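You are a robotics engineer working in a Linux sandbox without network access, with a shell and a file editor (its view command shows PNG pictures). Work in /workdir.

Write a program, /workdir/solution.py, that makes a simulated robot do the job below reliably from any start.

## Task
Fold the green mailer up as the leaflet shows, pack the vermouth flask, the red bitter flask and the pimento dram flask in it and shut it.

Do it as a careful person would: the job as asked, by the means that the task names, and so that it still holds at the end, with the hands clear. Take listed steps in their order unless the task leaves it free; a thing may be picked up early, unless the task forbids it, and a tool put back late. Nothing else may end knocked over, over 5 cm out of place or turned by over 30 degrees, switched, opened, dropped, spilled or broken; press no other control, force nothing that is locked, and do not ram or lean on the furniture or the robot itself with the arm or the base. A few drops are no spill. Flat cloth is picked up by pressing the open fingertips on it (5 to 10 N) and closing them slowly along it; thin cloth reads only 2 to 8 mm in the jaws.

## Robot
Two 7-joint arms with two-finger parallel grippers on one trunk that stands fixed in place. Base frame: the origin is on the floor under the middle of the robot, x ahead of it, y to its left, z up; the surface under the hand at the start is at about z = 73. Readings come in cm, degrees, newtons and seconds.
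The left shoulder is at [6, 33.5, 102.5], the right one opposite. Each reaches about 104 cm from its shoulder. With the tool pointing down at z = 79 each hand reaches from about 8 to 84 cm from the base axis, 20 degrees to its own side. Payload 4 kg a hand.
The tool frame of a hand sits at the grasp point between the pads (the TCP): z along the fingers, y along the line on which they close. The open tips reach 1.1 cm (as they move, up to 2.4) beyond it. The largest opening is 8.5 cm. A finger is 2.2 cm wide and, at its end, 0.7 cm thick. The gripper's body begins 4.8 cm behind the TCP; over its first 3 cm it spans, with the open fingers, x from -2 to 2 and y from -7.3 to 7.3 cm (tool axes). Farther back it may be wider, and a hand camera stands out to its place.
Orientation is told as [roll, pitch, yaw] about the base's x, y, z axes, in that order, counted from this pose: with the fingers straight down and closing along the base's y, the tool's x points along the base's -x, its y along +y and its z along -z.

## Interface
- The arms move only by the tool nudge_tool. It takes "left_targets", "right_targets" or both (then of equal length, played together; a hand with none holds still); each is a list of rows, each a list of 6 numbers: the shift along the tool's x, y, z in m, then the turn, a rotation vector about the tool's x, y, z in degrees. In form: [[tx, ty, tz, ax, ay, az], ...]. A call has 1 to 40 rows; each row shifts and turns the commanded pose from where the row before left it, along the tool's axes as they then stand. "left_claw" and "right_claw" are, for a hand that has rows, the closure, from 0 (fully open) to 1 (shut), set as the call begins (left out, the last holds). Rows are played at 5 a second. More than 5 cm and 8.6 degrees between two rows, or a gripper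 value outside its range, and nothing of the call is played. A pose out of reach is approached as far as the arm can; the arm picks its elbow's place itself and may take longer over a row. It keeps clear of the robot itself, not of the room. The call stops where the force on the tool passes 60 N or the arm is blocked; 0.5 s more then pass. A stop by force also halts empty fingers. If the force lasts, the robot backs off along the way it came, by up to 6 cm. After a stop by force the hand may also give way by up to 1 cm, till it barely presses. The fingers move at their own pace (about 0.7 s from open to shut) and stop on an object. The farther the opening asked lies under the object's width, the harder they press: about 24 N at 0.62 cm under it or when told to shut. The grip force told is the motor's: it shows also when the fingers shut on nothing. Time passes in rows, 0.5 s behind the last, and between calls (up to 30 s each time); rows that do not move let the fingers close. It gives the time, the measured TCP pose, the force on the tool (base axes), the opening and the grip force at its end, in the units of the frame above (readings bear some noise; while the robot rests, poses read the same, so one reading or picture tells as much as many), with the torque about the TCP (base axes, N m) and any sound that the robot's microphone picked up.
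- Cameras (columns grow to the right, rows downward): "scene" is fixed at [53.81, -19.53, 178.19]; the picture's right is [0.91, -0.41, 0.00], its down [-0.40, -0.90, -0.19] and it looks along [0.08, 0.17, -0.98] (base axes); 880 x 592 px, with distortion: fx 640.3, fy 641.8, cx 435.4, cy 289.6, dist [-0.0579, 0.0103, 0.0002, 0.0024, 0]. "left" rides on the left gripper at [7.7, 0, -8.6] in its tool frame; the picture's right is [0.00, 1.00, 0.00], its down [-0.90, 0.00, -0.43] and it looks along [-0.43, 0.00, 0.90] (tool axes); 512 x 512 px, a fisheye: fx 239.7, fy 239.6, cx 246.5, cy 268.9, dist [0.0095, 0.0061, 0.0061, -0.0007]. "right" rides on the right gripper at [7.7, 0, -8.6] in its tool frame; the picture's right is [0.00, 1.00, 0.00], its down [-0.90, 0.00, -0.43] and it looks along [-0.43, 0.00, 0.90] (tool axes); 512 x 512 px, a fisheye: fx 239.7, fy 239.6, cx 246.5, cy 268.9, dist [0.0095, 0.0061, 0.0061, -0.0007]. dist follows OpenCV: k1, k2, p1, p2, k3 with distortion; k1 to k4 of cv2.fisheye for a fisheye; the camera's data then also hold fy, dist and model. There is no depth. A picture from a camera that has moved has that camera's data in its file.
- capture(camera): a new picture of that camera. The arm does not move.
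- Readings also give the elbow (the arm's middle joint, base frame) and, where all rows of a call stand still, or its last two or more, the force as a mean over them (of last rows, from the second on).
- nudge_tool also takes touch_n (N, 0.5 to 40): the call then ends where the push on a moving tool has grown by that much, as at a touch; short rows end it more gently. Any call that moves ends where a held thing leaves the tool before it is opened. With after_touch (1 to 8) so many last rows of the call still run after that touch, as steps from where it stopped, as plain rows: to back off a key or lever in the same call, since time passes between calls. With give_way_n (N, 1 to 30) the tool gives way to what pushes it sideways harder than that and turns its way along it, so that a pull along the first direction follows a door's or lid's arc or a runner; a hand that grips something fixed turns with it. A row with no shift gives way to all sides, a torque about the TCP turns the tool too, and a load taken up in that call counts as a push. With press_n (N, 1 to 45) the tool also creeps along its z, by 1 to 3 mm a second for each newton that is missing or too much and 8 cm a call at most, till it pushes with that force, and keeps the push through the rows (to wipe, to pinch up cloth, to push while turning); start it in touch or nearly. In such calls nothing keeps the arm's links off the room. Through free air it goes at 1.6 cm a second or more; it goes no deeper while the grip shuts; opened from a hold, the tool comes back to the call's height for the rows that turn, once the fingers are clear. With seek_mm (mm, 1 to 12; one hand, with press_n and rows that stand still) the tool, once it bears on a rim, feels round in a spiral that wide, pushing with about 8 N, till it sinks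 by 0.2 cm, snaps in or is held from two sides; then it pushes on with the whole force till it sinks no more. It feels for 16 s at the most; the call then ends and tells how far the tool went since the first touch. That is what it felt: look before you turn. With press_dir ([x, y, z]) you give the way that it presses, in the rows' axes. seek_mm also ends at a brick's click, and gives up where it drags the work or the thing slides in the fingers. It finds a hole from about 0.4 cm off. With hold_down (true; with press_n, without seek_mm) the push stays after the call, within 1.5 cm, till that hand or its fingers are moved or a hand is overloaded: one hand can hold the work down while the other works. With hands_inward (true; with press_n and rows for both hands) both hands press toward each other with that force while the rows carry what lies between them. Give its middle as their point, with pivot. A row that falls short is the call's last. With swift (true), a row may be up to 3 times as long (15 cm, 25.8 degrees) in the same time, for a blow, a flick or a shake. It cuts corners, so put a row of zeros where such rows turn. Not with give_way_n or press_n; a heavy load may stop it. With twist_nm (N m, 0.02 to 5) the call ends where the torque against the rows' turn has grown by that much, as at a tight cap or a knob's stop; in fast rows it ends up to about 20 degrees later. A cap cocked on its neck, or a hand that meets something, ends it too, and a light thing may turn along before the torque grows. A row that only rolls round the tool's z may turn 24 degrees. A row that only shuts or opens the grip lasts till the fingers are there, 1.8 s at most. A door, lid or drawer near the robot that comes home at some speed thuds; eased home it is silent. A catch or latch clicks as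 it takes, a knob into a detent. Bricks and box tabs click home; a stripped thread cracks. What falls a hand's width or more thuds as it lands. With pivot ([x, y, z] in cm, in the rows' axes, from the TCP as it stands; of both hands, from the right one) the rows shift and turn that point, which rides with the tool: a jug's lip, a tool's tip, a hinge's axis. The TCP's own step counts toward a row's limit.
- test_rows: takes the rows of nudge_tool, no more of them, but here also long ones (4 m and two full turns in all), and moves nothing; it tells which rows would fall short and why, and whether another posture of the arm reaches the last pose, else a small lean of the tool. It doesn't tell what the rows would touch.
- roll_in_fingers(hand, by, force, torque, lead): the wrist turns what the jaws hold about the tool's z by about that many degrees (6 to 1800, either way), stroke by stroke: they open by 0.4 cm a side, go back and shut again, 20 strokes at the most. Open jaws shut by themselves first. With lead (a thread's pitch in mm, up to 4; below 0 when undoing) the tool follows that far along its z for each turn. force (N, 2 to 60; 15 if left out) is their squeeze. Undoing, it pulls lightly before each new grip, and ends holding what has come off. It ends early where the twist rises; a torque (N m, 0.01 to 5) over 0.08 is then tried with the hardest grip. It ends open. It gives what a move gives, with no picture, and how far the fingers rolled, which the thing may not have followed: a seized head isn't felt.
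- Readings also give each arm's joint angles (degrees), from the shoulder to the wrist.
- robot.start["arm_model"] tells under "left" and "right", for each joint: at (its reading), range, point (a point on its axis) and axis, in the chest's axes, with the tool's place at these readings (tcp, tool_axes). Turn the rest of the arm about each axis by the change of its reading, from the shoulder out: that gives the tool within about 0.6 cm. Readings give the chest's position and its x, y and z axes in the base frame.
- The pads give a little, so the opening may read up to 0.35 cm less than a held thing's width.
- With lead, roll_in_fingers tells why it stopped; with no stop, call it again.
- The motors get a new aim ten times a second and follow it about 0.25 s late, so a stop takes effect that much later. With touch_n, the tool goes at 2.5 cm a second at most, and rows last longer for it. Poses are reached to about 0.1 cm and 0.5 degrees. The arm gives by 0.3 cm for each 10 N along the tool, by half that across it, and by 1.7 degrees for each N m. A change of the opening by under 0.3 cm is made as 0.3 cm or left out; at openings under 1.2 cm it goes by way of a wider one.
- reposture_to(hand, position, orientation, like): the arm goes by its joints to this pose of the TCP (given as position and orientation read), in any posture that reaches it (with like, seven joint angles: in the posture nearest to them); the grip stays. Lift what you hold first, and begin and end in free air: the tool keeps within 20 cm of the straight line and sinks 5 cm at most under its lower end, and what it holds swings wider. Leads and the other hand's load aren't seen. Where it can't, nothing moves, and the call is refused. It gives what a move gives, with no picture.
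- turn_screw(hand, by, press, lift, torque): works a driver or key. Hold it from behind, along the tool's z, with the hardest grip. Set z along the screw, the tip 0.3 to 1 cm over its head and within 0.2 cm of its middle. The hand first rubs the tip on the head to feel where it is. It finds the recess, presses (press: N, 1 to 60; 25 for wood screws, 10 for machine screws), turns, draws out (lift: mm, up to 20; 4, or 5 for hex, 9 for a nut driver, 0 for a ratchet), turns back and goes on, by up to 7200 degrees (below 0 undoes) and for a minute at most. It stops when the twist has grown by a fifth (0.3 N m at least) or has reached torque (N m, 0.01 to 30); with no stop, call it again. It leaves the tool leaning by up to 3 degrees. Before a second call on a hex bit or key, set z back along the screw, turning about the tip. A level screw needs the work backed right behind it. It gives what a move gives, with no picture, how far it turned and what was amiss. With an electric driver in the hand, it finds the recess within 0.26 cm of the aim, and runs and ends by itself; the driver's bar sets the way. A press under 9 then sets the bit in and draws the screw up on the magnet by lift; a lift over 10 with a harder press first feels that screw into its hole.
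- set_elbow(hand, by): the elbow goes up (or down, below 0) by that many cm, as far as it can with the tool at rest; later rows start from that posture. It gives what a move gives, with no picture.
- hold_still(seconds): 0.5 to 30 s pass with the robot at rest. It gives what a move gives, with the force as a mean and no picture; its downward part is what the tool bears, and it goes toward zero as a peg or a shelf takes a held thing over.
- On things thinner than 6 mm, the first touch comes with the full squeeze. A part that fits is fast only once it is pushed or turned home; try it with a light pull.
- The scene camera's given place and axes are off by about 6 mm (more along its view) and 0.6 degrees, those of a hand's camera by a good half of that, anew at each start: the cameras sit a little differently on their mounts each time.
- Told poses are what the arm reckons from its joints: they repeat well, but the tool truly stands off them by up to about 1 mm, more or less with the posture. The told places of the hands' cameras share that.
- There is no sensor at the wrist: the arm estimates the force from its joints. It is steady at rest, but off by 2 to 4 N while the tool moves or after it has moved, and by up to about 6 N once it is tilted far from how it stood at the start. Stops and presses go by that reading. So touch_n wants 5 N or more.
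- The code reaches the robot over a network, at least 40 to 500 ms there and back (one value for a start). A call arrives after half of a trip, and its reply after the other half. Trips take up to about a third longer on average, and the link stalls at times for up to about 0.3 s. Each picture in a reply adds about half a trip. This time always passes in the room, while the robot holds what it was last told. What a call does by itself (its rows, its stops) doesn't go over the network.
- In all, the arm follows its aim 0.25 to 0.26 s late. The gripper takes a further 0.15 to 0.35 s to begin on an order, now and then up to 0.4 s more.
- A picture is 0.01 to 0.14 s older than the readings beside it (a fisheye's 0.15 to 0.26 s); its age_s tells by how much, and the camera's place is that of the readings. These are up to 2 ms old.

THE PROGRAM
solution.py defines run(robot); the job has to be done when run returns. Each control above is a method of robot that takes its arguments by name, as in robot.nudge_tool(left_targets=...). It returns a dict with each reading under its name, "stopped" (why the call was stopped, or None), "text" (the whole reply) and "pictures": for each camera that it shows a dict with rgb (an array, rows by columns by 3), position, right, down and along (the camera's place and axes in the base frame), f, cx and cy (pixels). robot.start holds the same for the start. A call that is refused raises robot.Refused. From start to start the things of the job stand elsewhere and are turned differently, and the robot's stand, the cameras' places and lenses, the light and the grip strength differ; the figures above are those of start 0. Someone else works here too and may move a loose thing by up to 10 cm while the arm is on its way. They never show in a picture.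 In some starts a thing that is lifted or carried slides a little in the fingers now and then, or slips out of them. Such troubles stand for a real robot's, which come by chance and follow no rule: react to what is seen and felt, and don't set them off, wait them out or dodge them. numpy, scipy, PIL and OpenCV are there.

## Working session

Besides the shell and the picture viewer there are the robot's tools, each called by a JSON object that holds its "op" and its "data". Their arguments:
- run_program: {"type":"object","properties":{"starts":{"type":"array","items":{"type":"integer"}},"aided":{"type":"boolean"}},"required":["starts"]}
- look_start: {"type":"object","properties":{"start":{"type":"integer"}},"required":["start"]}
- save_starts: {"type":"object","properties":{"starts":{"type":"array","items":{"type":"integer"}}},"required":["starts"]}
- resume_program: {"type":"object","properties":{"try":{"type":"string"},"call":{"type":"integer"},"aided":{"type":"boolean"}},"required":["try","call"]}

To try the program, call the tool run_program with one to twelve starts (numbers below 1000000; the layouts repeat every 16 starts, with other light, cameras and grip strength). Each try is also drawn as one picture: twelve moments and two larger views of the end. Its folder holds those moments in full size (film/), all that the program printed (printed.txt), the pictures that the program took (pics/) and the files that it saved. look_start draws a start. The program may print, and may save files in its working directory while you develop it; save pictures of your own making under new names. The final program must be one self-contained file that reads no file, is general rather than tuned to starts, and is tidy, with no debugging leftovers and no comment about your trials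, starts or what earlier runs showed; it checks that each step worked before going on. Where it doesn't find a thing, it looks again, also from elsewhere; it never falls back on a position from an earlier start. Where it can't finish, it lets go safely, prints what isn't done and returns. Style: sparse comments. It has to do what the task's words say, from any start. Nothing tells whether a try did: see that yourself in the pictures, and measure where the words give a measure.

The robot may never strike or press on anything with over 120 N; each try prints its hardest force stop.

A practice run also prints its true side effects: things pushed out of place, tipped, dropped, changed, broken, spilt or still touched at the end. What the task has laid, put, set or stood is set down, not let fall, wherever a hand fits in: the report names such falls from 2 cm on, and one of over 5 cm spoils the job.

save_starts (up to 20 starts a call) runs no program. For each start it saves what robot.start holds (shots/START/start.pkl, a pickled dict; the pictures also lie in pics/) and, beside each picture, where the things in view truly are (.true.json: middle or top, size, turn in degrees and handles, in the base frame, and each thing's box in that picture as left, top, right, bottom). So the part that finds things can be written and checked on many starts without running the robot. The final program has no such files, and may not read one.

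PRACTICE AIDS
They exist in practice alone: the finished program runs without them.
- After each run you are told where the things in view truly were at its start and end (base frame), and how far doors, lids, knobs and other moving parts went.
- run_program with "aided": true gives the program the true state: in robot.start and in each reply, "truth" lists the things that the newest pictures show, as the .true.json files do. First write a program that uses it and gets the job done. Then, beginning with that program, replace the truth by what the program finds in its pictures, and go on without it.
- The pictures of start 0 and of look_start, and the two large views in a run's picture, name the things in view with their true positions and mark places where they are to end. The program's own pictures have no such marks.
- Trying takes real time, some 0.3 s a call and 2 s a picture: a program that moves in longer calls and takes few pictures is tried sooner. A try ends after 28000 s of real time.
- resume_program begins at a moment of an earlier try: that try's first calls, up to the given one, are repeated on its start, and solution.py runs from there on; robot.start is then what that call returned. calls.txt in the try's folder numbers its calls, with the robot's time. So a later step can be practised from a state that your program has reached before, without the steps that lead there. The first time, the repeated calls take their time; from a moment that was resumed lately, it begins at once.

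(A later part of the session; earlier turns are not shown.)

```bash
cd /workdir; cat dev/p4_job.py
```

```text
# ---------------------------------------------------------------- the job

CAMERAS = ("scene", "left", "right")
REST = {s: tip((20 * s, -2, 21), rot(X, 15) @ lean(s, 45, CAM_FRONT)) for s in SIDE}
WORK_AREA = mirrored([(12, -16), (12, -12), (28.5, -12), (28.5, 12), (18, 12), (18, 31)])
# Where the wrists come nearest to the shoulders and farthest from them.
WRISTS = {LEFT: [(-48, 9, 23), (-41, -10, 21), (-31, -11, 46), (-23, -6, 33)],
          RIGHT: [(2, 5, 55), (34, 25, 21), (44, 25, 29), (14, -14, 33), (43, -10, 22)]}
# Points that should lie over bare table, and how much each matters.
TABLE_NEEDED = np.array(
    [(x, y, 1) for x in range(-24, 25, 3) for y in np.arange(-8.5, 30) if y < 9 or -15 < x < 22]
    + [(x, y, 0.03) for x in range(28, 38) for y in range(-6, 20, 3)])
DRAG_SPOTS = mirrored([(0, -8), (12, -8.5), (18.5, 0), (12, 8.5), (10.7, 18.5), (0, 25)])
GRIP_AT = -0.8
GRIP_HEIGHT = 0.75
PACK_Y = 0.3
CLEAR_OF_LID = 26.5
LOW, OVER_WALLS = 3.2, 7.0


def placed(state, points):
    """Points given in the mailer's frame, in the base frame."""
    origin, turn = frame_of(state)
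    points = np.asarray(points, float)
    return origin + points @ turn.T[:points.shape[-1]]


def reach_margin(s, wrists):
    distance = np.linalg.norm(wrists - SHOULDER[s], axis=-1)
    return np.minimum(distance - 24, 72 - distance)


def drag_path(start, goal):
    """The blank turns at whichever end is nearer to the robot, clear of what stands behind."""
    near = min(start["x"], goal["x"])
    turn = (start["yaw"] - goal["yaw"] + 115) % 360 - 115
    stops = np.array([(start["x"], start["y"], goal["yaw"] + turn), (near, start["y"], goal["yaw"] + turn),
                      (near, goal["y"], goal["yaw"]), (goal["x"], goal["y"], goal["yaw"])])
    path = [stops[0]]
    for a, b in zip(stops, stops[1:]):
        path += list(np.linspace(a, b, 1 + math.ceil(np.max(np.abs(b - a) / (2, 2, 5))))[1:])
    return [{**start, "x": x, "y": y, "yaw": yaw} for x, y, yaw in path]


def drag_stroke(path, spots):
    """The two spots that the hands can follow farthest along the path, and that part of it."""
    tracks = np.array([placed(state, spots) for state in path]).swapaxes(0, 1)

    def merit(pair):
        left, right = tracks[pair[0]], tracks[pair[1]]
        margin = np.minimum.reduce([left[:, 1] - right[:, 1] - 19, np.minimum(left, right)[:, 0] - 26,
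                                    reach_margin(LEFT, left + 34 * Z), reach_margin(RIGHT, right + 34 * Z)])
        count = int(np.argmin(np.append(margin, -1) > 0))
        return count, np.linalg.norm(left[0] - right[0]) + min(margin[:max(count, 1)].min(), 5)

    pair = max(np.ndindex(len(tracks), len(tracks)), key=merit)
    return {LEFT: spots[pair[0]], RIGHT: spots[pair[1]]}, path[:merit(pair)[0]]


def jaws_at_wall(s, tilt, width, height, outer=9.95):
    """Jaws across a side wall, told by the outer fingertip."""
    cos, sin = cos_sin(tilt)
    return tip((s * (outer - cos * width / 2), 0, height + sin * width / 2),
               lean(s, tilt, CAM_FRONT), width)


def jaws_rolling(s, bend, tilt, along, width=5.2):
    """The inner fingertip on the inner wall, bent over so far; the other stays outside."""
    cos, sin = cos_sin(bend)
    off = 0.3 + 0.7 * max(cos_sin(bend + tilt)[0], 0)
    x, z = 9.55 - along * sin + off * cos, 5.8 + along * cos + off * sin
    cos, sin = cos_sin(tilt)
    return jaws_at_wall(s, tilt, width, z - width * sin, max(x + width * cos, 9.95))


class Job:
    def __init__(self, robot):
        self.robot, self.arms = robot, Arms(robot)
        self.mounts = {camera: np.zeros(6) for camera in CAMERAS}
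        self.box = self.table = None
        self.site = {"x": 45, "y": 10, "yaw": -90}
        self.flasks, self.seen, self.snapped = {}, [], set()

    # ------------------------------------------------------------ looking

    def view(self, camera):
        return View(camera, self.robot.capture(camera=camera)["pictures"][camera], self.mounts)

    def views(self):
        return [self.view(camera) for camera in CAMERAS]

    def adopt(self, state):
        self.box = state
        self.arms.origin, self.arms.turn = frame_of(state)

    def rolled(self):
        return [s for s in SIDE if self.box[SIDE[s] + " outer"] > 80]

    def look(self, *guesses):
        """Updates the mailer's pose and creases and gives how far it has moved."""
        views, before = self.views(), self.box
        names = {name for guess in guesses for name in guess if not name.endswith(("top", "inner"))}
        springy = ["lid"] if self.rolled() else ["front", "back", "lid"] if before["back"] > 40 else []
        spreads = {"x": 1, "y": 1, "yaw": 3, **dict.fromkeys(springy, 4), **dict.fromkeys(sorted(names), 6)}
        start = before
        for _ in range(2):
            states = [search(views, {**start, **guess}, dict.fromkeys(sorted(names), 25), pull=0.4)
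                      for guess in (*guesses, {})]
            state, support = refine(views, max(states, key=lambda s: agreement(views, s)), spreads)
            if support > 0.8:
                break
            start = relocate(views, state)
        self.support = support
        if support < 0.55:
            raise Failed("the mailer is not seen as expected")
        self.adopt(state)
        self.seen = views
        return math.hypot(state["x"] - before["x"], state["y"] - before["y"])

    def watch_flasks(self):
        lost = [kind for kind, found in self.flasks.items()
                if all(focus_flask(view, kind, found)[0] < 0.7 for view in self.seen)]
        if lost:
            self.flasks.update(find_flasks(self.seen, lost))

    def survey(self):
        """Finds the blank, the flasks and the room on the table."""
        self.arms.origin, self.arms.turn = frame_of(self.site)
        views = [View(c, self.robot.start["pictures"][c], self.mounts) for c in CAMERAS]
        for spread, ahead in ((28, 0), (18, 10), (34, -6), (None, None)):
            state, support = find_blank(views)
            self.flasks = find_flasks(views, FLASKS)
            if support > 0.8 and (len(self.flasks) == len(FLASKS) or spread is None):
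                break
            if spread is None:
                raise Failed("the flat mailer is not found")
            self.arms.travel_both({s: [tip((s * spread, ahead, 30), CAM_FRONT)] * 2 for s in SIDE})
            views = self.views()
        self.adopt(state)
        self.table = open_table(views, state)
        self.choose_site()

    def site_cost(self, site):
        """Small where both hands reach all round the mailer and the table is bare."""
        def bare(points):
            column, row = np.clip(cells(placed(site, points)), 0, np.array(ROOM.shape[1::-1]) - 1).T
            return self.table[row, column] > 0

        margin = min(reach_margin(s, placed(site, WRISTS[s])).min() for s in SIDE)
        inner, outer = bare([(0, -10), (0, -13.5)])
        return (TABLE_NEEDED[:, 2] @ ~bare(TABLE_NEEDED[:, :2]) + max(4.5 - margin, 0) ** 2
                + (0 if outer else 12 if inner else 5) + 0.15 * abs(wrap(site["yaw"] + 90))
                + 0.25 * abs(site["y"] - 13))

    def choose_site(self):
        sites = [{"x": x, "y": y, "yaw": yaw}
                 for x in np.arange(36, 58, 0.5) for y in range(4, 19) for yaw in (-90, -95, -100)]
        self.site = min(sites, key=self.site_cost)

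    def calibrate(self):
        """Fits each camera's mount to the flat blank, seen with the hands turned three ways."""
        views = [self.view("scene")]
        for path_of in (lambda s: [tip((17 * s, 4, 21), lean(s, 25, CAM_IN[s]))] * 2,
                        lambda s: [tip((16 * s, -2, 22), CAM_BACK)] * 2,
                        lambda s: [tip((18 * s, -2, 22), CAM_IN[s]), REST[s], REST[s]]):
            self.arms.travel_both({s: path_of(s) for s in SIDE}, 0)
            views += [self.view(side) for side in SIDE.values()]
        state, self.support = refine(views, self.box, {"x": 1, "y": 1, "yaw": 3}, calibrate=True)
        if self.support < 0.9:
            raise Failed("the views of the blank disagree")
        self.adopt(state)

    # ------------------------------------------------------------ between steps

    def at_site(self, pose):
        """A pose told as if the mailer stood at its site."""
        origin, turn = frame_of(self.site)
        return self.arms.local((origin + turn @ pose[0], turn @ pose[1]))

    def rest(self, s, *via):
        self.arms.travel(s, [*via, self.at_site(REST[s]), self.at_site(REST[s])])

    def stand_up(self, s, height):
        point, turn = self.arms.pose(s)
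        upright = turn[2, 2] < -0.93
        if point[2] < height or not upright:
            point[2] = max(point[2], height)
            self.arms.travel(s, [(point, turn if upright else self.at_site(tip(point, CAM_FRONT))[1])])

    def rest_upright(self, s):
        """To rest from any upright pose in free air."""
        self.arms.travel(s, self.arms.spin_to(s, self.at_site(tip((20 * s, -4, 22), CAM_FRONT))))
        self.rest(s)

    def withdraw(self):
        """Takes both hands clear from wherever they are."""
        for s in (RIGHT, LEFT):
            self.arms.aim[s] = self.arms.measured(s)
            point, turn = pose = self.arms.pose(s)
            if gap(pose, self.at_site(REST[s]))[0] < 2:
                continue
            if 0.2 < self.arms.width(s) < 4.5:
                self.arms.play({s: [pose] * 3}, {s: self.arms.width(s) + 1.5})
            self.arms.play({s: [shifted(pose, Z - 6 * turn[:, 2])]}, {})
            self.arms.aim[s] = self.arms.measured(s)
            point = self.arms.pose(s)[0]
            high = np.array([point[0], point[1], max(point[2], 25)])
            self.arms.play({s: [(high, turn)]}, {})
            self.arms.aim[s] = self.arms.measured(s)
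            try:
                (self.rest_upright if turn[2, 2] < -0.93 else self.rest)(s)
            except Failed:
                self.arms.reposture(s)
                self.rest_upright(s)

    def attempt(self, what, act, guesses, done, tries=3):
        """Does a step and looks at the result, again if need be."""
        for attempt in range(tries):
            try:
                self.keep_in_place()
                act(attempt)
            except Failed as trouble:
                print(f"{what}: {trouble}")
                self.withdraw()
            self.look(*guesses)
            if done():
                return
        raise Failed(f"could not {what}")

    def pin(self, s, x, y, turn, above=8, *guesses):
        """Holds the card to the table with the shut fingers."""
        low = CARD + 1.1 * abs(turn[2, 0]) + 0.7 * abs(turn[2, 1])
        self.arms.move(s, [tip((x, y, low + z), turn) for z in (above, 0.4)], 0)
        self.arms.press(s, tip((x, y, low + 0.1), turn), 35, hold_down=True)
        self.check_still(*guesses)

    def check_still(self, *guesses):
        if self.look(*guesses) > 1.2:
            raise Failed("the mailer has been moved")

    def unpin(self, s, way):
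        self.arms.let_up(s)
        self.rest(s, shifted(self.arms.pose(s), way))

    def pin_base(self, s):
        turn = lean(s, 35, CAM_IN[s])
        self.arms.travel(s, [tip((14 * s, -3, 16), turn), tip((4 * s, -2, 13), turn)], 0)
        self.pin(s, 2 * s, -1, turn, above=6)

    def unpin_base(self, s):
        self.unpin(s, np.array([6 * s, -2, 12]))

    # ------------------------------------------------------------ making room

    def misplaced(self, slack):
        if not self.rolled():
            return self.site_cost(self.box) > self.site_cost(self.site) + slack
        return (self.box["left wing"] < 20
                and max(abs(self.box["x"] - self.site["x"]), abs(self.box["y"] - self.site["y"]),
                        abs(wrap(self.box["yaw"] - self.site["yaw"])) / 4) > 4.5)

    def keep_in_place(self, slack=25):
        """Clears the work area and brings the mailer to the site unless it stands well enough."""
        self.watch_flasks()
        self.clear_way()
        for _ in range(5):
            if not self.misplaced(slack):
                break
            slack = 3
            try:
                (self.drag_by_wall if self.rolled() else self.drag)()
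            except Failed as trouble:
                print(f"move the mailer: {trouble}")
                self.withdraw()
            self.look()

    def drag(self):
        """Slides the mailer toward the site under a finger of each hand."""
        arms, spots = self.arms, DRAG_SPOTS
        if self.box["back"] > 10:
            spots = [(18.5 * s, 0) if self.box[SIDE[s] + " outer"] < 10 else (5 * s, -1) for s in SIDE]
        spots, path = drag_stroke(drag_path(self.box, self.site), spots)
        if len(path) < 2:
            raise Failed("the mailer is out of reach")

        def touching(s, state, height=0.0):
            return arms.local(tip(placed(state, (*spots[s], CARD + height)), rot(Z, -90) @ CAM_FRONT))

        arms.travel_both({s: [touching(s, path[0], z) for z in (22, 12)] for s in SIDE}, 0)
        self.check_still()
        arms.travel_both({s: [touching(s, path[0], 0.5)] for s in SIDE})
        for states in (path[:1] * 5, path + path[-1:]):
            arms.move_both({s: [touching(s, state) for state in states] for s in SIDE}, press_n=10)
        self.adopt(path[-1])
        arms.travel_both({s: [shifted(arms.pose(s), z * Z) for z in (1, 18)] for s in SIDE})
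        arms.travel_both({s: [self.at_site(REST[s])] * 2 for s in SIDE})

    def drag_by_wall(self):
        """Slides the box to the site by its finished right wall."""
        arms, s = self.arms, RIGHT
        path = drag_path(self.box, self.site)
        point, turn = grip = tip((9.45 * s, -2, 3.6), rot(X, 15) @ CAM_FRONT, 1)
        away = -10 * turn[:, 2]
        arms.travel(s, [shifted(grip, away + 8 * s * X), shifted(grip, away)], 3.4)
        self.check_still()
        arms.move(s, [grip])
        arms.move(s, [grip] * 4, 0)
        arms.move(s, [arms.local((placed(state, point), frame_of(state)[1] @ turn)) for state in path])
        self.adopt(path[-1])
        arms.move(s, [grip] * 3, 3.4)
        self.rest(s, shifted(grip, away), shifted(grip, away + 8 * s * X))

    def keep_out(self):
        """Distance of each cell of the table from where the mailer and the hands will pass."""
        mask = np.max([footprint(state) for state in drag_path(self.box, self.site)], axis=0)
        cv2.fillPoly(mask, [cells(placed(self.site, WORK_AREA))], 1)
        return clearance(mask == 0)

    def clear_way(self):
        room = self.keep_out()
        for kind in sorted(self.flasks, key=lambda k: -self.flasks[k][1][1]):
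            _, middle, heading = self.flasks[kind]
            column, row = cells(middle + np.outer((-2.3, 2.3), rot(Z, heading)[:, 0])).T
            if room[row, column].min() < 2.8:
                self.carry(kind, self.park)
        if gap(self.arms.pose(RIGHT), self.at_site(REST[RIGHT]))[0] > 2:
            self.stand_up(RIGHT, 20)
< truncated lines 328-569 >
...-4.3, lean(LEFT, 58, CAM_IN[LEFT]), 14, {"back": 17})
        if self.box["back"] < 10:
            raise Failed("the lid has not come off the table")
        start = max(self.box["back"] - 4, 11)
        entry = behind(start, 19, 11)
        self.arms.travel(RIGHT, [shifted(entry, 10 * Z + 10 * X), shifted(entry, 2 * X + 0.5 * Z), entry], 0)
        self.arms.move(RIGHT, [behind(a, np.interp(a, (13, 40), (19, 18)), np.interp(a, (13, 40), (7, 6)))
                               for a in np.arange(start, 143, 8)] + [behind(143)])
        self.arms.wait(8)
        self.arms.move(RIGHT, [behind(a) for a in np.linspace(140, 55, 12)])
        self.rest(RIGHT, shifted(self.arms.pose(RIGHT), 16 * X + 2 * Y + 3 * Z))
        self.unpin(LEFT, np.array([-8, 0, 4]))

    def fold_front_wall(self, attempt):
        turn = rot(X, 8) @ lean(RIGHT, 10, CAM_BACK)

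        def pushing(angle):
            cos, sin = cos_sin(angle)
            radius = 5.4 if angle <= 90 else 3.8
            z = np.interp(angle, (15, 56, 90, 91, 130), (-1, -1.2, -1.6, 0, 0.15))
            corner = np.array([-3, -5.9 - radius * cos - 0.15 * sin, z + 0.15 + radius * sin - 0.15 * cos])
            return tip(corner - 1.1 * turn[:, 0], turn)

        holder = lean(LEFT, 55, CAM_FRONT)
        self.arms.travel(LEFT, [tip((-20, 0, 12), holder), tip((-13, 2.5, 7), holder)], 0)
        self.pin(LEFT, -8, 2.5, holder, above=3)
        self.to_front()
        if self.box["front"] < 10:
            self.lift_edge(RIGHT, CAM_BACK, np.array([-4.7, -5.9, 0]), -Y, 5.5, 0.55, 50, 0,
                           push=(12, 14, 10)[attempt])
            self.look({"front": 14})
        if self.box["front"] > 8:
            self.arms.travel(RIGHT, [shifted(pushing(15), -1.5 * Y)], 0)
            self.arms.move(RIGHT, [pushing(a) for a in (*np.linspace(15, 90, 8), 100, 112, 124, 135, 138)])
            self.arms.wait(8)
            self.arms.move(RIGHT, [pushing(a) for a in np.linspace(135, 55, 8)])
        self.from_front()
        self.unpin(LEFT, np.array([-12, -2, 8]))

    def sweep(self, s, turn, crease, toward, radius, angles):
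        """Shut fingers behind a flap with an upright crease, folding it toward +Y or -Y."""
        path = []
        for angle in angles:
            cos, sin = cos_sin(angle)
            reach = np.interp(angle, (80, 95), (radius, radius - 0.35))
            path.append(tip(crease + reach * np.array([s * cos, toward * sin, 0])
                            + 0.15 * np.array([s * sin, -toward * cos, 0])
                            - toward * 1.1 * np.clip(4 * cos, -1, 1) * Y, turn))
        return path

    def fold_ears(self, s, attempt):
        turn = lean(s, 55, CAM_FRONT)
        self.pin_base(-s)
        self.arms.travel(s, [tip((22 * s, -6, 10), turn)], 0)
        for wall, toward in (("front", 1), ("back", -1)):
            out = 5.9 + 2.2 / math.tan(math.radians(np.clip(self.box[wall], 64, 78) - 1))
            crease = np.array([9.9 * s, -toward * out, 2.2])
            entry = self.sweep(s, turn, crease, toward, 4, [-25])[0]
            self.arms.travel(s, [shifted(entry, 4 * s * X + Z), entry])
            self.arms.move(s, self.sweep(s, turn, crease, toward, 4, np.linspace(-15, 160, 14)))
            self.arms.wait(6)
            self.arms.move(s, self.sweep(s, turn, crease, toward, 4, np.linspace(150, 70, 5))
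                           + [tip((17.5 * s, 0, 3), turn)])
        self.rest(s)
        self.unpin_base(-s)

    def raise_side(self, s, start, top):
        def under(angle):
            cos, sin = cos_sin(angle)
            return tip((s * (10.35 + 10.3 * cos), 0, 10.3 * sin - 0.4),
                       lean(s, np.interp(angle, (18, 45), (43, 55)), CAM_FRONT))

        entry = under(start)
        self.arms.travel(s, [shifted(entry, 5 * s * X + 3 * Z), shifted(entry, 3 * s * X - Z)], 0)
        self.arms.move(s, [shifted(entry, -Z)] + [under(a) for a in np.linspace(start, top, 9)])
        return under

    def lift_side(self, s, attempt):
        """Gives the side flap a set, so that a finger can get behind it."""
        self.pin_base(-s)
        if self.box[SIDE[s] + " outer"] < 15:
            self.arms.travel(s, [tip((23 * s, 0, 14), CAM_IN[s])], 5.6)
            self.lift_edge(s, CAM_IN[s], 9.8 * s * X, s * X, 11.9, 1.2, 65, (0.5, 0.8, 0.3)[attempt], 5.6)
        under = self.raise_side(s, 18, 92)
        self.arms.wait(2)
        self.rest(s, under(60), under(35), shifted(under(35), 4 * s * X))
        self.unpin_base(-s)

    def pin_ears(self, s):
        """Drawing the ears of one end together pulls the front and back walls upright."""
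        def astride(width, x, z):
            return tip((x * s, 0.15, z), CAM_IN[s], width)

        self.arms.travel(s, [shifted(astride(JAWS, 13, 13), -2 * Y)], JAWS)
        for _ in range(2):
            self.arms.move(s, [astride(self.arms.width(s), 9.6, 7.5)])
            self.arms.move(s, [astride(JAWS, 9.6, 7.5)] * 3 + [astride(JAWS, 9.6, 5.5)], JAWS)
            for width, x, z in ((6.8, 9.4, 5.2), (5.2, 9.1, 4.9)):
                self.arms.move(s, [astride(width, x, z)] * 2, width)
        self.arms.press(s, self.arms.pose(s), 20, hold_down=True)
        if self.look({"front": 90, "back": 90}) > 1.2 or min(self.box["front"], self.box["back"]) < 80:
            raise Failed("the walls are not held upright")

    def roll_side(self, s):
        """Rolls the side wall over the ears."""
        arms = self.arms
        start = max(self.box[SIDE[s] + " outer"] - 12, 18)
        stages = [(15, 48, 4.8), (30, 41, 4.8), (45, 35, 4.8), (70, 33, 4.2), (90, 27, 4.2)]
        if self.box[SIDE[s] + " inner"] < 20:
            self.raise_side(s, start, 80)
            behind = jaws_rolling(s, 0, 55, 4.6)
            arms.move(s, [shifted(behind, 2.2 * s * X)] * 3 + [behind], 5.2)
        else:
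            # A wall that has sprung back is bent already: the outer finger stands it up again.
            path = [jaws_at_wall(s, 58, 5.2, 4.4 * sin, 9.95 + 4.4 * cos)
                    for cos, sin in map(cos_sin, np.linspace(min(start, 45), 90, 6))]
            arms.travel(s, [shifted(path[0], 10 * s * X + 3 * Z)], 5.2)
            arms.move(s, path)
            stages = stages[3:]
        arms.move(s, [jaws_rolling(s, *stage) for stage in stages])
        arms.move(s, [jaws_rolling(s, 92, 27, 2.3, 3.1)], 3.1)
        arms.move(s, [jaws_rolling(s, 115, 18, 2.5, 3.1), jaws_at_wall(s, 5, 3.1, 4)])

    def snap_tabs(self, s):
        """Pinches the inner wall to the outer and drives its tabs down into the base."""
        arms, clicks = self.arms, self.arms.clicks
        arms.move(s, [jaws_at_wall(s, 0, 3.1, z) for z in (2.6, 0.9, 0.9)] + [jaws_at_wall(s, 0, 2, 1.1)])
        for _ in range(3):
            arms.move(s, [jaws_at_wall(s, 0, w, z)
                          for w, z in ((1.6, 1.3), (1.2, 1.5), *[(0.95, 1.8)] * 3)], 0)
            for z in (0.6, 0, -0.5):
                if arms.clicks > clicks or arms.play({s: [jaws_at_wall(s, 0, 0.95, z)] * 2}, {}):
                    break
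            arms.move(s, [jaws_at_wall(s, 0, 1.4, 1.2)] * 3, 1.7)
            if arms.clicks > clicks:
                break
        arms.move(s, [jaws_at_wall(s, 0, w, 1.4, 10.3) for w in (2.5, 4.5, 4.5)], 4.5)
        arms.travel(s, [shifted(arms.pose(s), 8 * Z)])
        arms.travel(s, [tip((9.45 * s, 0, z), CAM_FRONT) for z in (9, 8, 7.5, 6.4)], 0)
        arms.press(s, tip((9.45 * s, 0, 6), CAM_FRONT), 35)
        arms.wait(3)
        arms.let_up(s)
        if arms.clicks > clicks:
            self.snapped.add(s)

    def finish_side(self, s, attempt):
        (self.pin_base if -s in self.snapped else self.pin_ears)(-s)
        if s in self.rolled():
            self.arms.travel(s, [jaws_at_wall(s, 0, 3.1, z) for z in (14, 7)], 3.1)
        else:
            self.roll_side(s)
        self.snap_tabs(s)
        self.rest(s, shifted(self.arms.pose(s), 4 * Z))
        self.unpin(-s, np.array([-6 * s, -2, 12]))

    # ------------------------------------------------------------ shutting

    def pin_wall(self, s):
        turn = lean(s, 42, CAM_FRONT)
        self.arms.travel(s, [tip((16 * s, -5, 13), turn)]
                         + [tip((9 * s, -2.5, z), turn) for z in (8.5, 6.8)], 0)
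        self.arms.press(s, tip((9 * s, -2.5, 6.4), turn), 22, hold_down=True)
        self.check_still()

    def unpin_wall(self, s):
        self.unpin(s, np.array([10 * s, -2, 6]))

    def fold_wing(self, s, attempt):
        turn, crease = lean(s, 70, CAM_FRONT), np.array([8.95 * s, 5.9, 10.3])
        self.pin_wall(-s)
        entry = self.sweep(s, turn, crease, -1, 3.6, [-35])[0]
        self.arms.travel(s, [tip((19 * s, 0, 12), turn), shifted(entry, 5 * s * X + Z), entry], 0)
        path = self.sweep(s, turn, crease, -1, 3.6, np.linspace(-15, 157 + 4 * attempt + s, 14))
        self.arms.move(s, [shifted(pose, y * Y) for pose, y in zip(path, np.linspace(-0.3, 0.7, 14))])
        self.arms.wait(6)
        self.rest(s, *self.sweep(s, turn, crease, -1, 3.6, np.linspace(150, 70, 5)),
                  tip((17.5 * s, 0, 11), turn))
        self.unpin_wall(-s)

    def lid_top(self):
        """The middle of the crease between lid and tuck."""
        hinge = np.array([0, 5.9, 0.15]) + rot(X, self.box["back"]) @ (5.5 * Y)
        return hinge + rot(X, self.box["back"] + self.box["lid"]) @ (11.45 * Y)

    def fold_tuck(self, attempt):
        """Turns the tuck over in a pinch from the side. It keeps spring enough to hold the lid shut."""
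        arms, side_on = self.arms, lean(RIGHT, 72, CAM_IN[RIGHT])
        self.pin_wall(LEFT)
        crease = self.lid_top()
        start = self.box["back"] + self.box["lid"] + self.box["tuck"] - 90

        def pinching(angle, x=5.4):
            return tip(crease + rot(X, angle) @ (x, 0, 2.9), rot(X, angle) @ side_on, 0.3)

        arms.travel(RIGHT, [tip((20, 0, 19), lean(RIGHT, 65, rot(Z, -45) @ CAM_FRONT)),
                            pinching(start, 16), pinching(start)], 5.1)
        arms.move(RIGHT, [pinching(start)] * 4, 0)
        arms.move(RIGHT, [pinching(a) for a in np.linspace(start, 118, 17)])
        arms.wait(5)
        arms.move(RIGHT, [pinching(a) for a in np.linspace(112, 72, 7)])
        arms.move(RIGHT, [pinching(72)] * 3, 2.1)
        self.rest(RIGHT, pinching(72, 18), tip((21, -2, 20), lean(RIGHT, 55, rot(Z, -45) @ CAM_FRONT)))
        self.unpin_wall(LEFT)

    def shut_lid(self, attempt):
        """Squeezes the tuck toward the lid, swings both down till the tuck is in, and pushes them home."""
        arms = self.arms

        def on_lid(angle, tilt, width):
            """The far fingertip on the lid; the near one reaches over the tuck's crease."""
            point = np.array([1, 5.85, 5.65]) + rot(X, angle) @ (0, 0.15, 8.15)
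            return tip(point - rot(X, tilt) @ Y * width / 2, rot(X, tilt) @ CAM_IN[RIGHT], width)

        start = self.box["back"] + self.box["lid"] - 90
        ajar, pinned = max(start + 2, 48), start < 40
        if pinned:
            self.pin_wall(LEFT)
        entry = on_lid(start - 7, 0, JAWS)
        arms.travel(RIGHT, [tip((18, 0, 25), CAM_IN[RIGHT]), shifted(entry, 9 * Z), entry], JAWS)
        arms.move(RIGHT, [on_lid(a, min(ajar - 62, 0) * (a / ajar) ** 3, JAWS)
                          for a in np.linspace(start, ajar, 9)])
        for tilt, width in ((62, 7.4), (62, 6.3), (60, 5.2), (54, 4.6), (48, 4), (42, 3.4)):
            arms.move(RIGHT, [on_lid(ajar, ajar - tilt, width)] * 2, width)
        if pinned:
            self.unpin_wall(LEFT)
        arms.move(RIGHT, [on_lid(a, a - 42, 3.4) for a in np.linspace(ajar, 74, 7)])
        self.look({"lid": 74, "tuck": 110}, {"lid": 72, "tuck": 65})
        arms.move(RIGHT, [on_lid(74, 25, 3.9)] * 2, 3.9)
        arms.move(RIGHT, [on_lid(74, 18, 4.4)] * 2, 4.4)
        arms.move(RIGHT, [on_lid(a, tilt, 4.4) for a, tilt in ((76, 6), (79, 0), (83, -5), (87, -5))])
        arms.play({RIGHT: [on_lid(96, -5, 4.4)]}, {}, step=0.3, touch_n=25)
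        arms.wait(2)
        self.rest(RIGHT, *(shifted(arms.pose(RIGHT), z * Z) for z in (0.5, 1, 3, 6, 16)))

    # ------------------------------------------------------------ the whole

    def prepare(self):
        self.survey()
        for s in SIDE:
            self.arms.reposture(s)
            self.rest_upright(s)
        if self.site_cost(self.box) < self.site_cost(self.site) + 3:
            self.site = {key: self.box[key] for key in self.site}
        self.look()
        self.keep_in_place(3)
        self.calibrate()

    def steps(self):
        def angle(name):
            return self.box[name]

        def ears(s):
            names = [f"{SIDE[s]} {wall} ear" for wall in ("front", "back")]
            self.attempt(f"fold the {SIDE[s]} ears in", lambda n: self.fold_ears(s, n),
                         [{names[0]: 90, names[1]: 90, "front": 70, "back": 70}],
                         lambda: min(map(angle, names)) > 50)

        def side(s):
            outer, top, inner = (f"{SIDE[s]} {name}" for name in ("outer", "top", "inner"))
            self.attempt(f"raise the {SIDE[s]} wall", lambda n: self.lift_side(s, n),
                         [{outer: 45}], lambda: angle(outer) > 25)
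            self.attempt(f"roll the {SIDE[s]} wall in", lambda n: self.finish_side(s, n),
                         [{outer: 90, top: 90, inner: 90, "back": 88}, {outer: 52, top: 55, inner: 45}],
                         lambda: s in self.rolled() and s in self.snapped)
            self.box.update({outer: 89.5, top: 90, inner: 90, "front": 90, "back": 89},
                            **{f"{SIDE[s]} {wall} ear": 90 for wall in ("front", "back")})

        def wing(s):
            name = SIDE[s] + " wing"
            self.attempt(f"fold the {SIDE[s]} wing in", lambda n: self.fold_wing(s, n),
                         [{name: 95}], lambda: angle(name) > 84)

        return [
            self.prepare,
            lambda: self.attempt("fold the back wall up", self.fold_back_wall,
                                 [{"back": 77}], lambda: angle("back") > 62),
            lambda: self.attempt("fold the front wall up", self.fold_front_wall,
                                 [{"front": 77}, {"front": 14}], lambda: angle("front") > 62),
            lambda: ears(LEFT), lambda: ears(RIGHT),
            lambda: side(RIGHT), lambda: side(LEFT),
            self.pack,
            lambda: wing(LEFT),
            lambda: self.attempt("fold the tuck", self.fold_tuck,
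                                 [{"tuck": 68}], lambda: angle("tuck") > 45),
            lambda: wing(RIGHT),
            lambda: self.attempt("shut the lid", self.shut_lid,
                                 [{"lid": 90}, {"lid": 55}], lambda: angle("lid") > 84),
        ]


def run(robot):
    job = Job(robot)
    try:
        for step in job.steps():
            step()
    except (Failed, robot.Refused) as trouble:
        print(f"Not done: {trouble}")
        job.withdraw()
```

```bash
cd /workdir; sed -n 326,572p dev/p4_job.py
```

```text
        if gap(self.arms.pose(RIGHT), self.at_site(REST[RIGHT]))[0] > 2:
            self.stand_up(RIGHT, 20)
            self.rest_upright(RIGHT)

    # ------------------------------------------------------------ flasks

    def route(self, goal, middle=60):
        """A path for the upright right hand that keeps its camera off the raised lid."""
        path = self.arms.spin_to(RIGHT, goal, middle)
        if self.box["back"] > 40:
            for point, _ in path[:-1]:
                point[0] = max(point[0], CLEAR_OF_LID)
        return path

    def grip_pose(self, middle, heading, height=0.0):
        """The right hand on a flask whose cap points away from the hand's camera."""
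        point = middle + GRIP_AT * rot(Z, heading)[:, 0]
        point[2] = TABLE + GRIP_HEIGHT + height
        return self.arms.local(tip(point, rot(Z, heading - 90) @ CAM_FRONT, 4))

    def seek(self, kind):
        """Looks for a flask with all cameras, from several places."""
        for place in (None, (34, 4, 28), (22, 14, 28), (34, -6, 28), (10, -6, 30)):
            if place:
                self.arms.travel(RIGHT, self.arms.spin_to(RIGHT, self.at_site(tip(place, CAM_FRONT))), JAWS)
            found = find_flasks(self.views(), [kind])
            if found:
                self.flasks.update(found)
                return
            self.stand_up(RIGHT, 28)
        raise Failed(f"the {kind} flask is not found")

    def take(self, kind):
        arms = self.arms
        self.stand_up(RIGHT, 12)
        for _ in range(5):
            if kind not in self.flasks:
                self.seek(kind)
            _, middle, heading = self.flasks.pop(kind)
            above = self.grip_pose(middle, heading, 7)
            arms.travel(RIGHT, self.route(shifted(above, 3 * Z), 0) + [above] * 2, 6.6)
            plane = grid(middle + FLASK_TOP * Z, np.eye(3), (16, 16), 0.4)
            self.flasks.update(find_flasks([self.view("right")], [kind], plane))
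            if kind in self.flasks:
                distance, angle = gap(above, self.grip_pose(*self.flasks[kind][1:], 7))
                if distance < 1.5 and angle < 15:
                    break
        else:
            raise Failed(f"the {kind} flask is not where it was seen")
        grip = self.grip_pose(*self.flasks[kind][1:])
        arms.move(RIGHT, [shifted(grip, 2.2 * Z)])
        arms.move(RIGHT, [grip], step=1, touch_n=12)
        arms.move(RIGHT, [grip] * 4, 0)
        self.check_held()

    def holds_flask(self):
        return 3.4 < self.arms.width(RIGHT) < 4.4 and self.arms.reading(RIGHT, "grasp_force") > 8

    def check_held(self):
        if not self.holds_flask():
            raise Failed("the flask is not in the jaws")

    def haul(self, path):
        stopped = self.arms.play({RIGHT: path}, {}, resumes=0)
        self.check_held()
        if stopped:
            raise Failed(f"the right hand was {stopped}")
        self.arms.settle(RIGHT)

    def lift_flask(self):
        point, turn = self.arms.pose(RIGHT)
        near_walls = self.box["back"] > 40 and abs(point[0]) < 16 and abs(point[1]) < 12
        height = GRIP_HEIGHT + tip_depth(4) + (OVER_WALLS + CARD if near_walls else LOW)
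        self.haul([(np.array([*point[:2], height]), turn)])
        return height - GRIP_HEIGHT - tip_depth(4)

    def set_down(self, pose, width):
        """Lowers the flask from 2 cm above till it bears, and lets go."""
        arms = self.arms
        for force in (6, 14):
            arms.play({RIGHT: [shifted(pose, -0.7 * Z)]}, {}, step=0.4, resumes=0, touch_n=force)
            self.check_held()
            left = arms.pose(RIGHT)[0][2] - pose[0][2]
            if left < 0.5:
                break
        if left > 1.5:
            raise Failed("something lies under the flask")
        pose = arms.pose(RIGHT)
        arms.move(RIGHT, [pose] * 2, width)
        arms.travel(RIGHT, [shifted(pose, 10 * Z)])

    def park(self, kind):
        middle = self.arms.measured(RIGHT)[0]
        others = np.ones(ROOM.shape[:2], np.uint8)
        for other, (_, at, heading) in self.flasks.items():
            if other != kind:
                ends = cells(at + np.outer((-2.3, 2.3), rot(Z, heading)[:, 0]))
                cv2.line(others, tuple(ends[0]), tuple(ends[1]), 0)
        room = np.minimum.reduce([self.keep_out() - 4, clearance(others) - 8, clearance(self.table) - 4.5])
        room = cv2.erode(room, np.ones((1, 11), np.uint8))
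        reach = np.linalg.norm(ROOM[..., :2] - SHOULDER[RIGHT][:2], axis=2)
        room = np.minimum.reduce([room, reach - 29, 65 - reach, 10 - ROOM[..., 1]])
        cost = np.linalg.norm(ROOM - middle, axis=2) - 30 * np.minimum(room, 0) - 3 * np.minimum(room, 1.5)
        spot = ROOM[np.unravel_index(cost.argmin(), cost.shape)]
        goal = self.grip_pose(spot, 0)
        self.haul(self.route(shifted(goal, self.lift_flask() * Z)) + [shifted(goal, 2 * Z)])
        self.set_down(goal, 6)
        self.flasks[kind] = (1, spot, 0)

    def carry(self, kind, put):
        for _ in range(4):
            try:
                self.take(kind)
                return put(kind)
            except Failed as trouble:
                print(f"{kind} flask: {trouble}")
                self.flasks.pop(kind, None)
                if self.holds_flask():
                    self.park(kind)
                self.withdraw()
                self.look()
        raise Failed(f"could not move the {kind} flask")

    def slid_in_hand(self, kind):
        """How far the held flask sits from its due place, toward its cap."""
        point, turn = self.arms.measured(RIGHT)
        ahead = -turn[:, 0]
        middle = point - GRIP_AT * ahead - (tip_depth(4) + GRIP_HEIGHT) * Z
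        heading = math.degrees(math.atan2(ahead[1], ahead[0]))
        score, seen, _ = focus_flask(self.view("right"), kind, (0, middle, heading), 2)
        return (seen - middle) @ ahead if score > 0.7 else 0.0

    def stow(self, kind, x):
        goal = tip((x, PACK_Y + GRIP_AT, GRIP_HEIGHT + CARD), CAM_FRONT, 4)
        beside = shifted(goal, (CLEAR_OF_LID - x) * X - 2 * Y)
        self.haul(self.route(shifted(beside, (self.lift_flask() - CARD) * Z)))
        self.look()
        goal = shifted(goal, -np.clip(self.slid_in_hand(kind), -0.3, 1.5) * Y)
        self.haul([shifted(goal, (18 - x) * X - 2 * Y + LOW * Z), shifted(goal, (14 - x) * X - Y + OVER_WALLS * Z)]
                  + [shifted(goal, OVER_WALLS * Z)] * 2 + [shifted(goal, 2 * Z)])
        self.set_down(goal, 4.4)
        del self.flasks[kind]

    def spread(self, x):
        """Pushes two flasks apart to make room for the third."""
        between = tip((x, PACK_Y + BODY, CARD + 0.5), CAM_FRONT)
        self.arms.travel(RIGHT, [shifted(between, 7 * Z), shifted(between, 2.6 * Z)], 0)
        self.arms.move(RIGHT, [between], step=1, touch_n=12)
        self.arms.move(RIGHT, [between] * 4, 4.35)
        self.arms.travel(RIGHT, [shifted(between, 10 * Z)])

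    def packed(self):
        """Where across the box the flasks lie that are seen on its floor."""
        self.arms.travel(RIGHT, [tip((0, -1, 11), CAM_FRONT)] * 2, JAWS)
        plane = grid(self.arms.origin + (FLASK_TOP + CARD) * Z, np.eye(3), (13, 13), 0.4)
        found = find_flasks([self.view("right")], FLASKS, plane)
        places = {kind: self.arms.local((middle, np.eye(3)))[0] for kind, (_, middle, _) in found.items()}
        return {kind: x for kind, (x, y, _) in places.items() if abs(x) < 7.5 and abs(y) < 4}

    def pack(self):
        """Lays one flask to each side and the third between them."""
        self.keep_in_place()
        beside = tip((CLEAR_OF_LID, -2, 11), CAM_FRONT)
        self.arms.travel(RIGHT, [tip((18, -3, 14), CAM_FRONT)])
        for _ in range(9):
            inside = self.packed()
            print(inside)
            if len(inside) == len(FLASKS):
                return self.rest(RIGHT, tip((16, -3, 13), CAM_FRONT))
            xs = sorted(inside.values())
            if len(xs) == 2 and xs[1] - xs[0] < 10.4:
                self.spread(np.clip(np.mean(xs), -3, 3))
                continue
            x = np.mean(xs) if len(xs) == 2 else -3.8 * np.sign(xs[0]) if xs else -3.8
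            self.arms.travel(RIGHT, [beside])
            self.carry(next(kind for kind in FLASKS if kind not in inside), lambda kind: self.stow(kind, x))
        raise Failed("could not pack the flasks")

    # ------------------------------------------------------------ folding

    def lift_edge(self, s, turn, crease, out, length, first, top, bite, width=5.0, push=None):
        """Lifts a flat flap: one fingertip rubs its edge up a little, the other slips under it."""
        along, span = np.cross(Z, out), width + 0.7

        def pose(edge, rubber, under, tilt=0):
            """The edge's height, and each fingertip's height and depth past the edge."""
            reach, slope = math.sqrt(length**2 - edge**2), math.tan(math.radians(tilt))
            a, b = (crease + out * (reach - depth - (edge - z) * slope) + Z * z + along * side * span / 2
                    for side, (z, depth) in ((-1, rubber), (1, under)))
            y, z = unit(b - a), rot(along, tilt) @ -Z
            z = unit(z - y * (z @ y))
            y *= np.sign(y @ turn[:, 1])
            x = np.cross(y, z)
            return tip((a + b) / 2 + 1.1 * x * np.sign(x @ out), np.column_stack([x, y, z]), width)

        low = -0.05
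        self.arms.travel(s, [pose(0, (z, -0.5), (z, -0.9)) for z in (6, 2)], width)
        self.arms.move(s, [pose(0, (z, depth), (z, depth - 0.4))
                           for z, depth in ((0.4, -0.5), (low, -0.3), (low, 0))])
        path = [pose(0, (low, bite), (low, -0.4))] * (3 if push else 2)
        path += [pose(z, (z, bite), (low, -0.4)) for z in (first / 2, first, first)]
        path += [pose(first, (first, a), (low, b)) for a, b in ((bite, 0), (bite, bite), (-0.3, bite))]
        for angle in np.linspace(math.degrees(math.asin(first / length)), top, 11)[1:]:
            edge = length * cos_sin(angle)[1]
            z = edge - np.interp(angle, (25, 45), (first, max(first, 1.3)))
            depth = bite * np.interp(angle, (15, 35), (1, 0.2))
            path.append(pose(edge, (z, np.interp(angle, (15, 30), (-0.3, depth))), (z, depth),
                             np.interp(z, (0.1, 1.2), (0, 15))))
        if push:
            self.arms.move(s, path, press_n=push, press_dir=[*map(float, turn.T @ -out)])
            path = [self.arms.pose(s)]
        else:
            self.arms.move(s, path)
            path = [pose(z, (z - 1.3, 0), (z - 1.3, 0), 15)
                    for z in length * np.sin(np.radians(np.linspace(top, 17, 4)[1:]))]
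        self.arms.travel(s, path + [shifted(path[-1], 3 * out)])

    def to_front(self):
        self.arms.travel(RIGHT, [tip((20, -8, 19), CAM_IN[RIGHT]), tip((12, -14, 12), CAM_BACK)])

    def from_front(self):
        self.rest(RIGHT, shifted(self.arms.pose(RIGHT), 12 * Z), tip((18, -9, 19), CAM_IN[RIGHT]))

    def break_back_crease(self, attempt):
        """Lifting the base against the held back wall leaves the lid standing off the table."""
        self.pin(LEFT, 4, 8.6, lean(LEFT, 35, CAM_IN[LEFT]))
        self.to_front()
        self.lift_edge(RIGHT, CAM_BACK, np.array([5, 5.9, 0]), -Y, 17.3, 1.6, 52,
                       (0.5, 0.8, 0.3)[attempt])
        self.arms.let_up(LEFT)
        self.from_front()
        self.rest(LEFT, shifted(self.arms.pose(LEFT), 14 * Z))

    def fold_back_wall(self, attempt):
        turn = lean(RIGHT, 55, CAM_IN[RIGHT])

        def behind(angle, radius=18.0, x=6.0):
            cos, sin = cos_sin(angle)
            off = np.interp(angle, (0, 60, 90, 180), (2.7, 2, 1.25, 1.2))
            return tip((x, 5.9 + radius * cos + off * sin, 0.15 + radius * sin - off * cos), turn)

        if self.box["back"] < 10:
            self.break_back_crease(attempt)
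        self.pin(LEFT, -8.3, -4.3, lean(LEFT, 58, CAM_IN[LEFT]), 14, {"back": 17})
        if self.box["back"] < 10:
            raise Failed("the lid has not come off the table")
        start = max(self.box["back"] - 4, 11)
```

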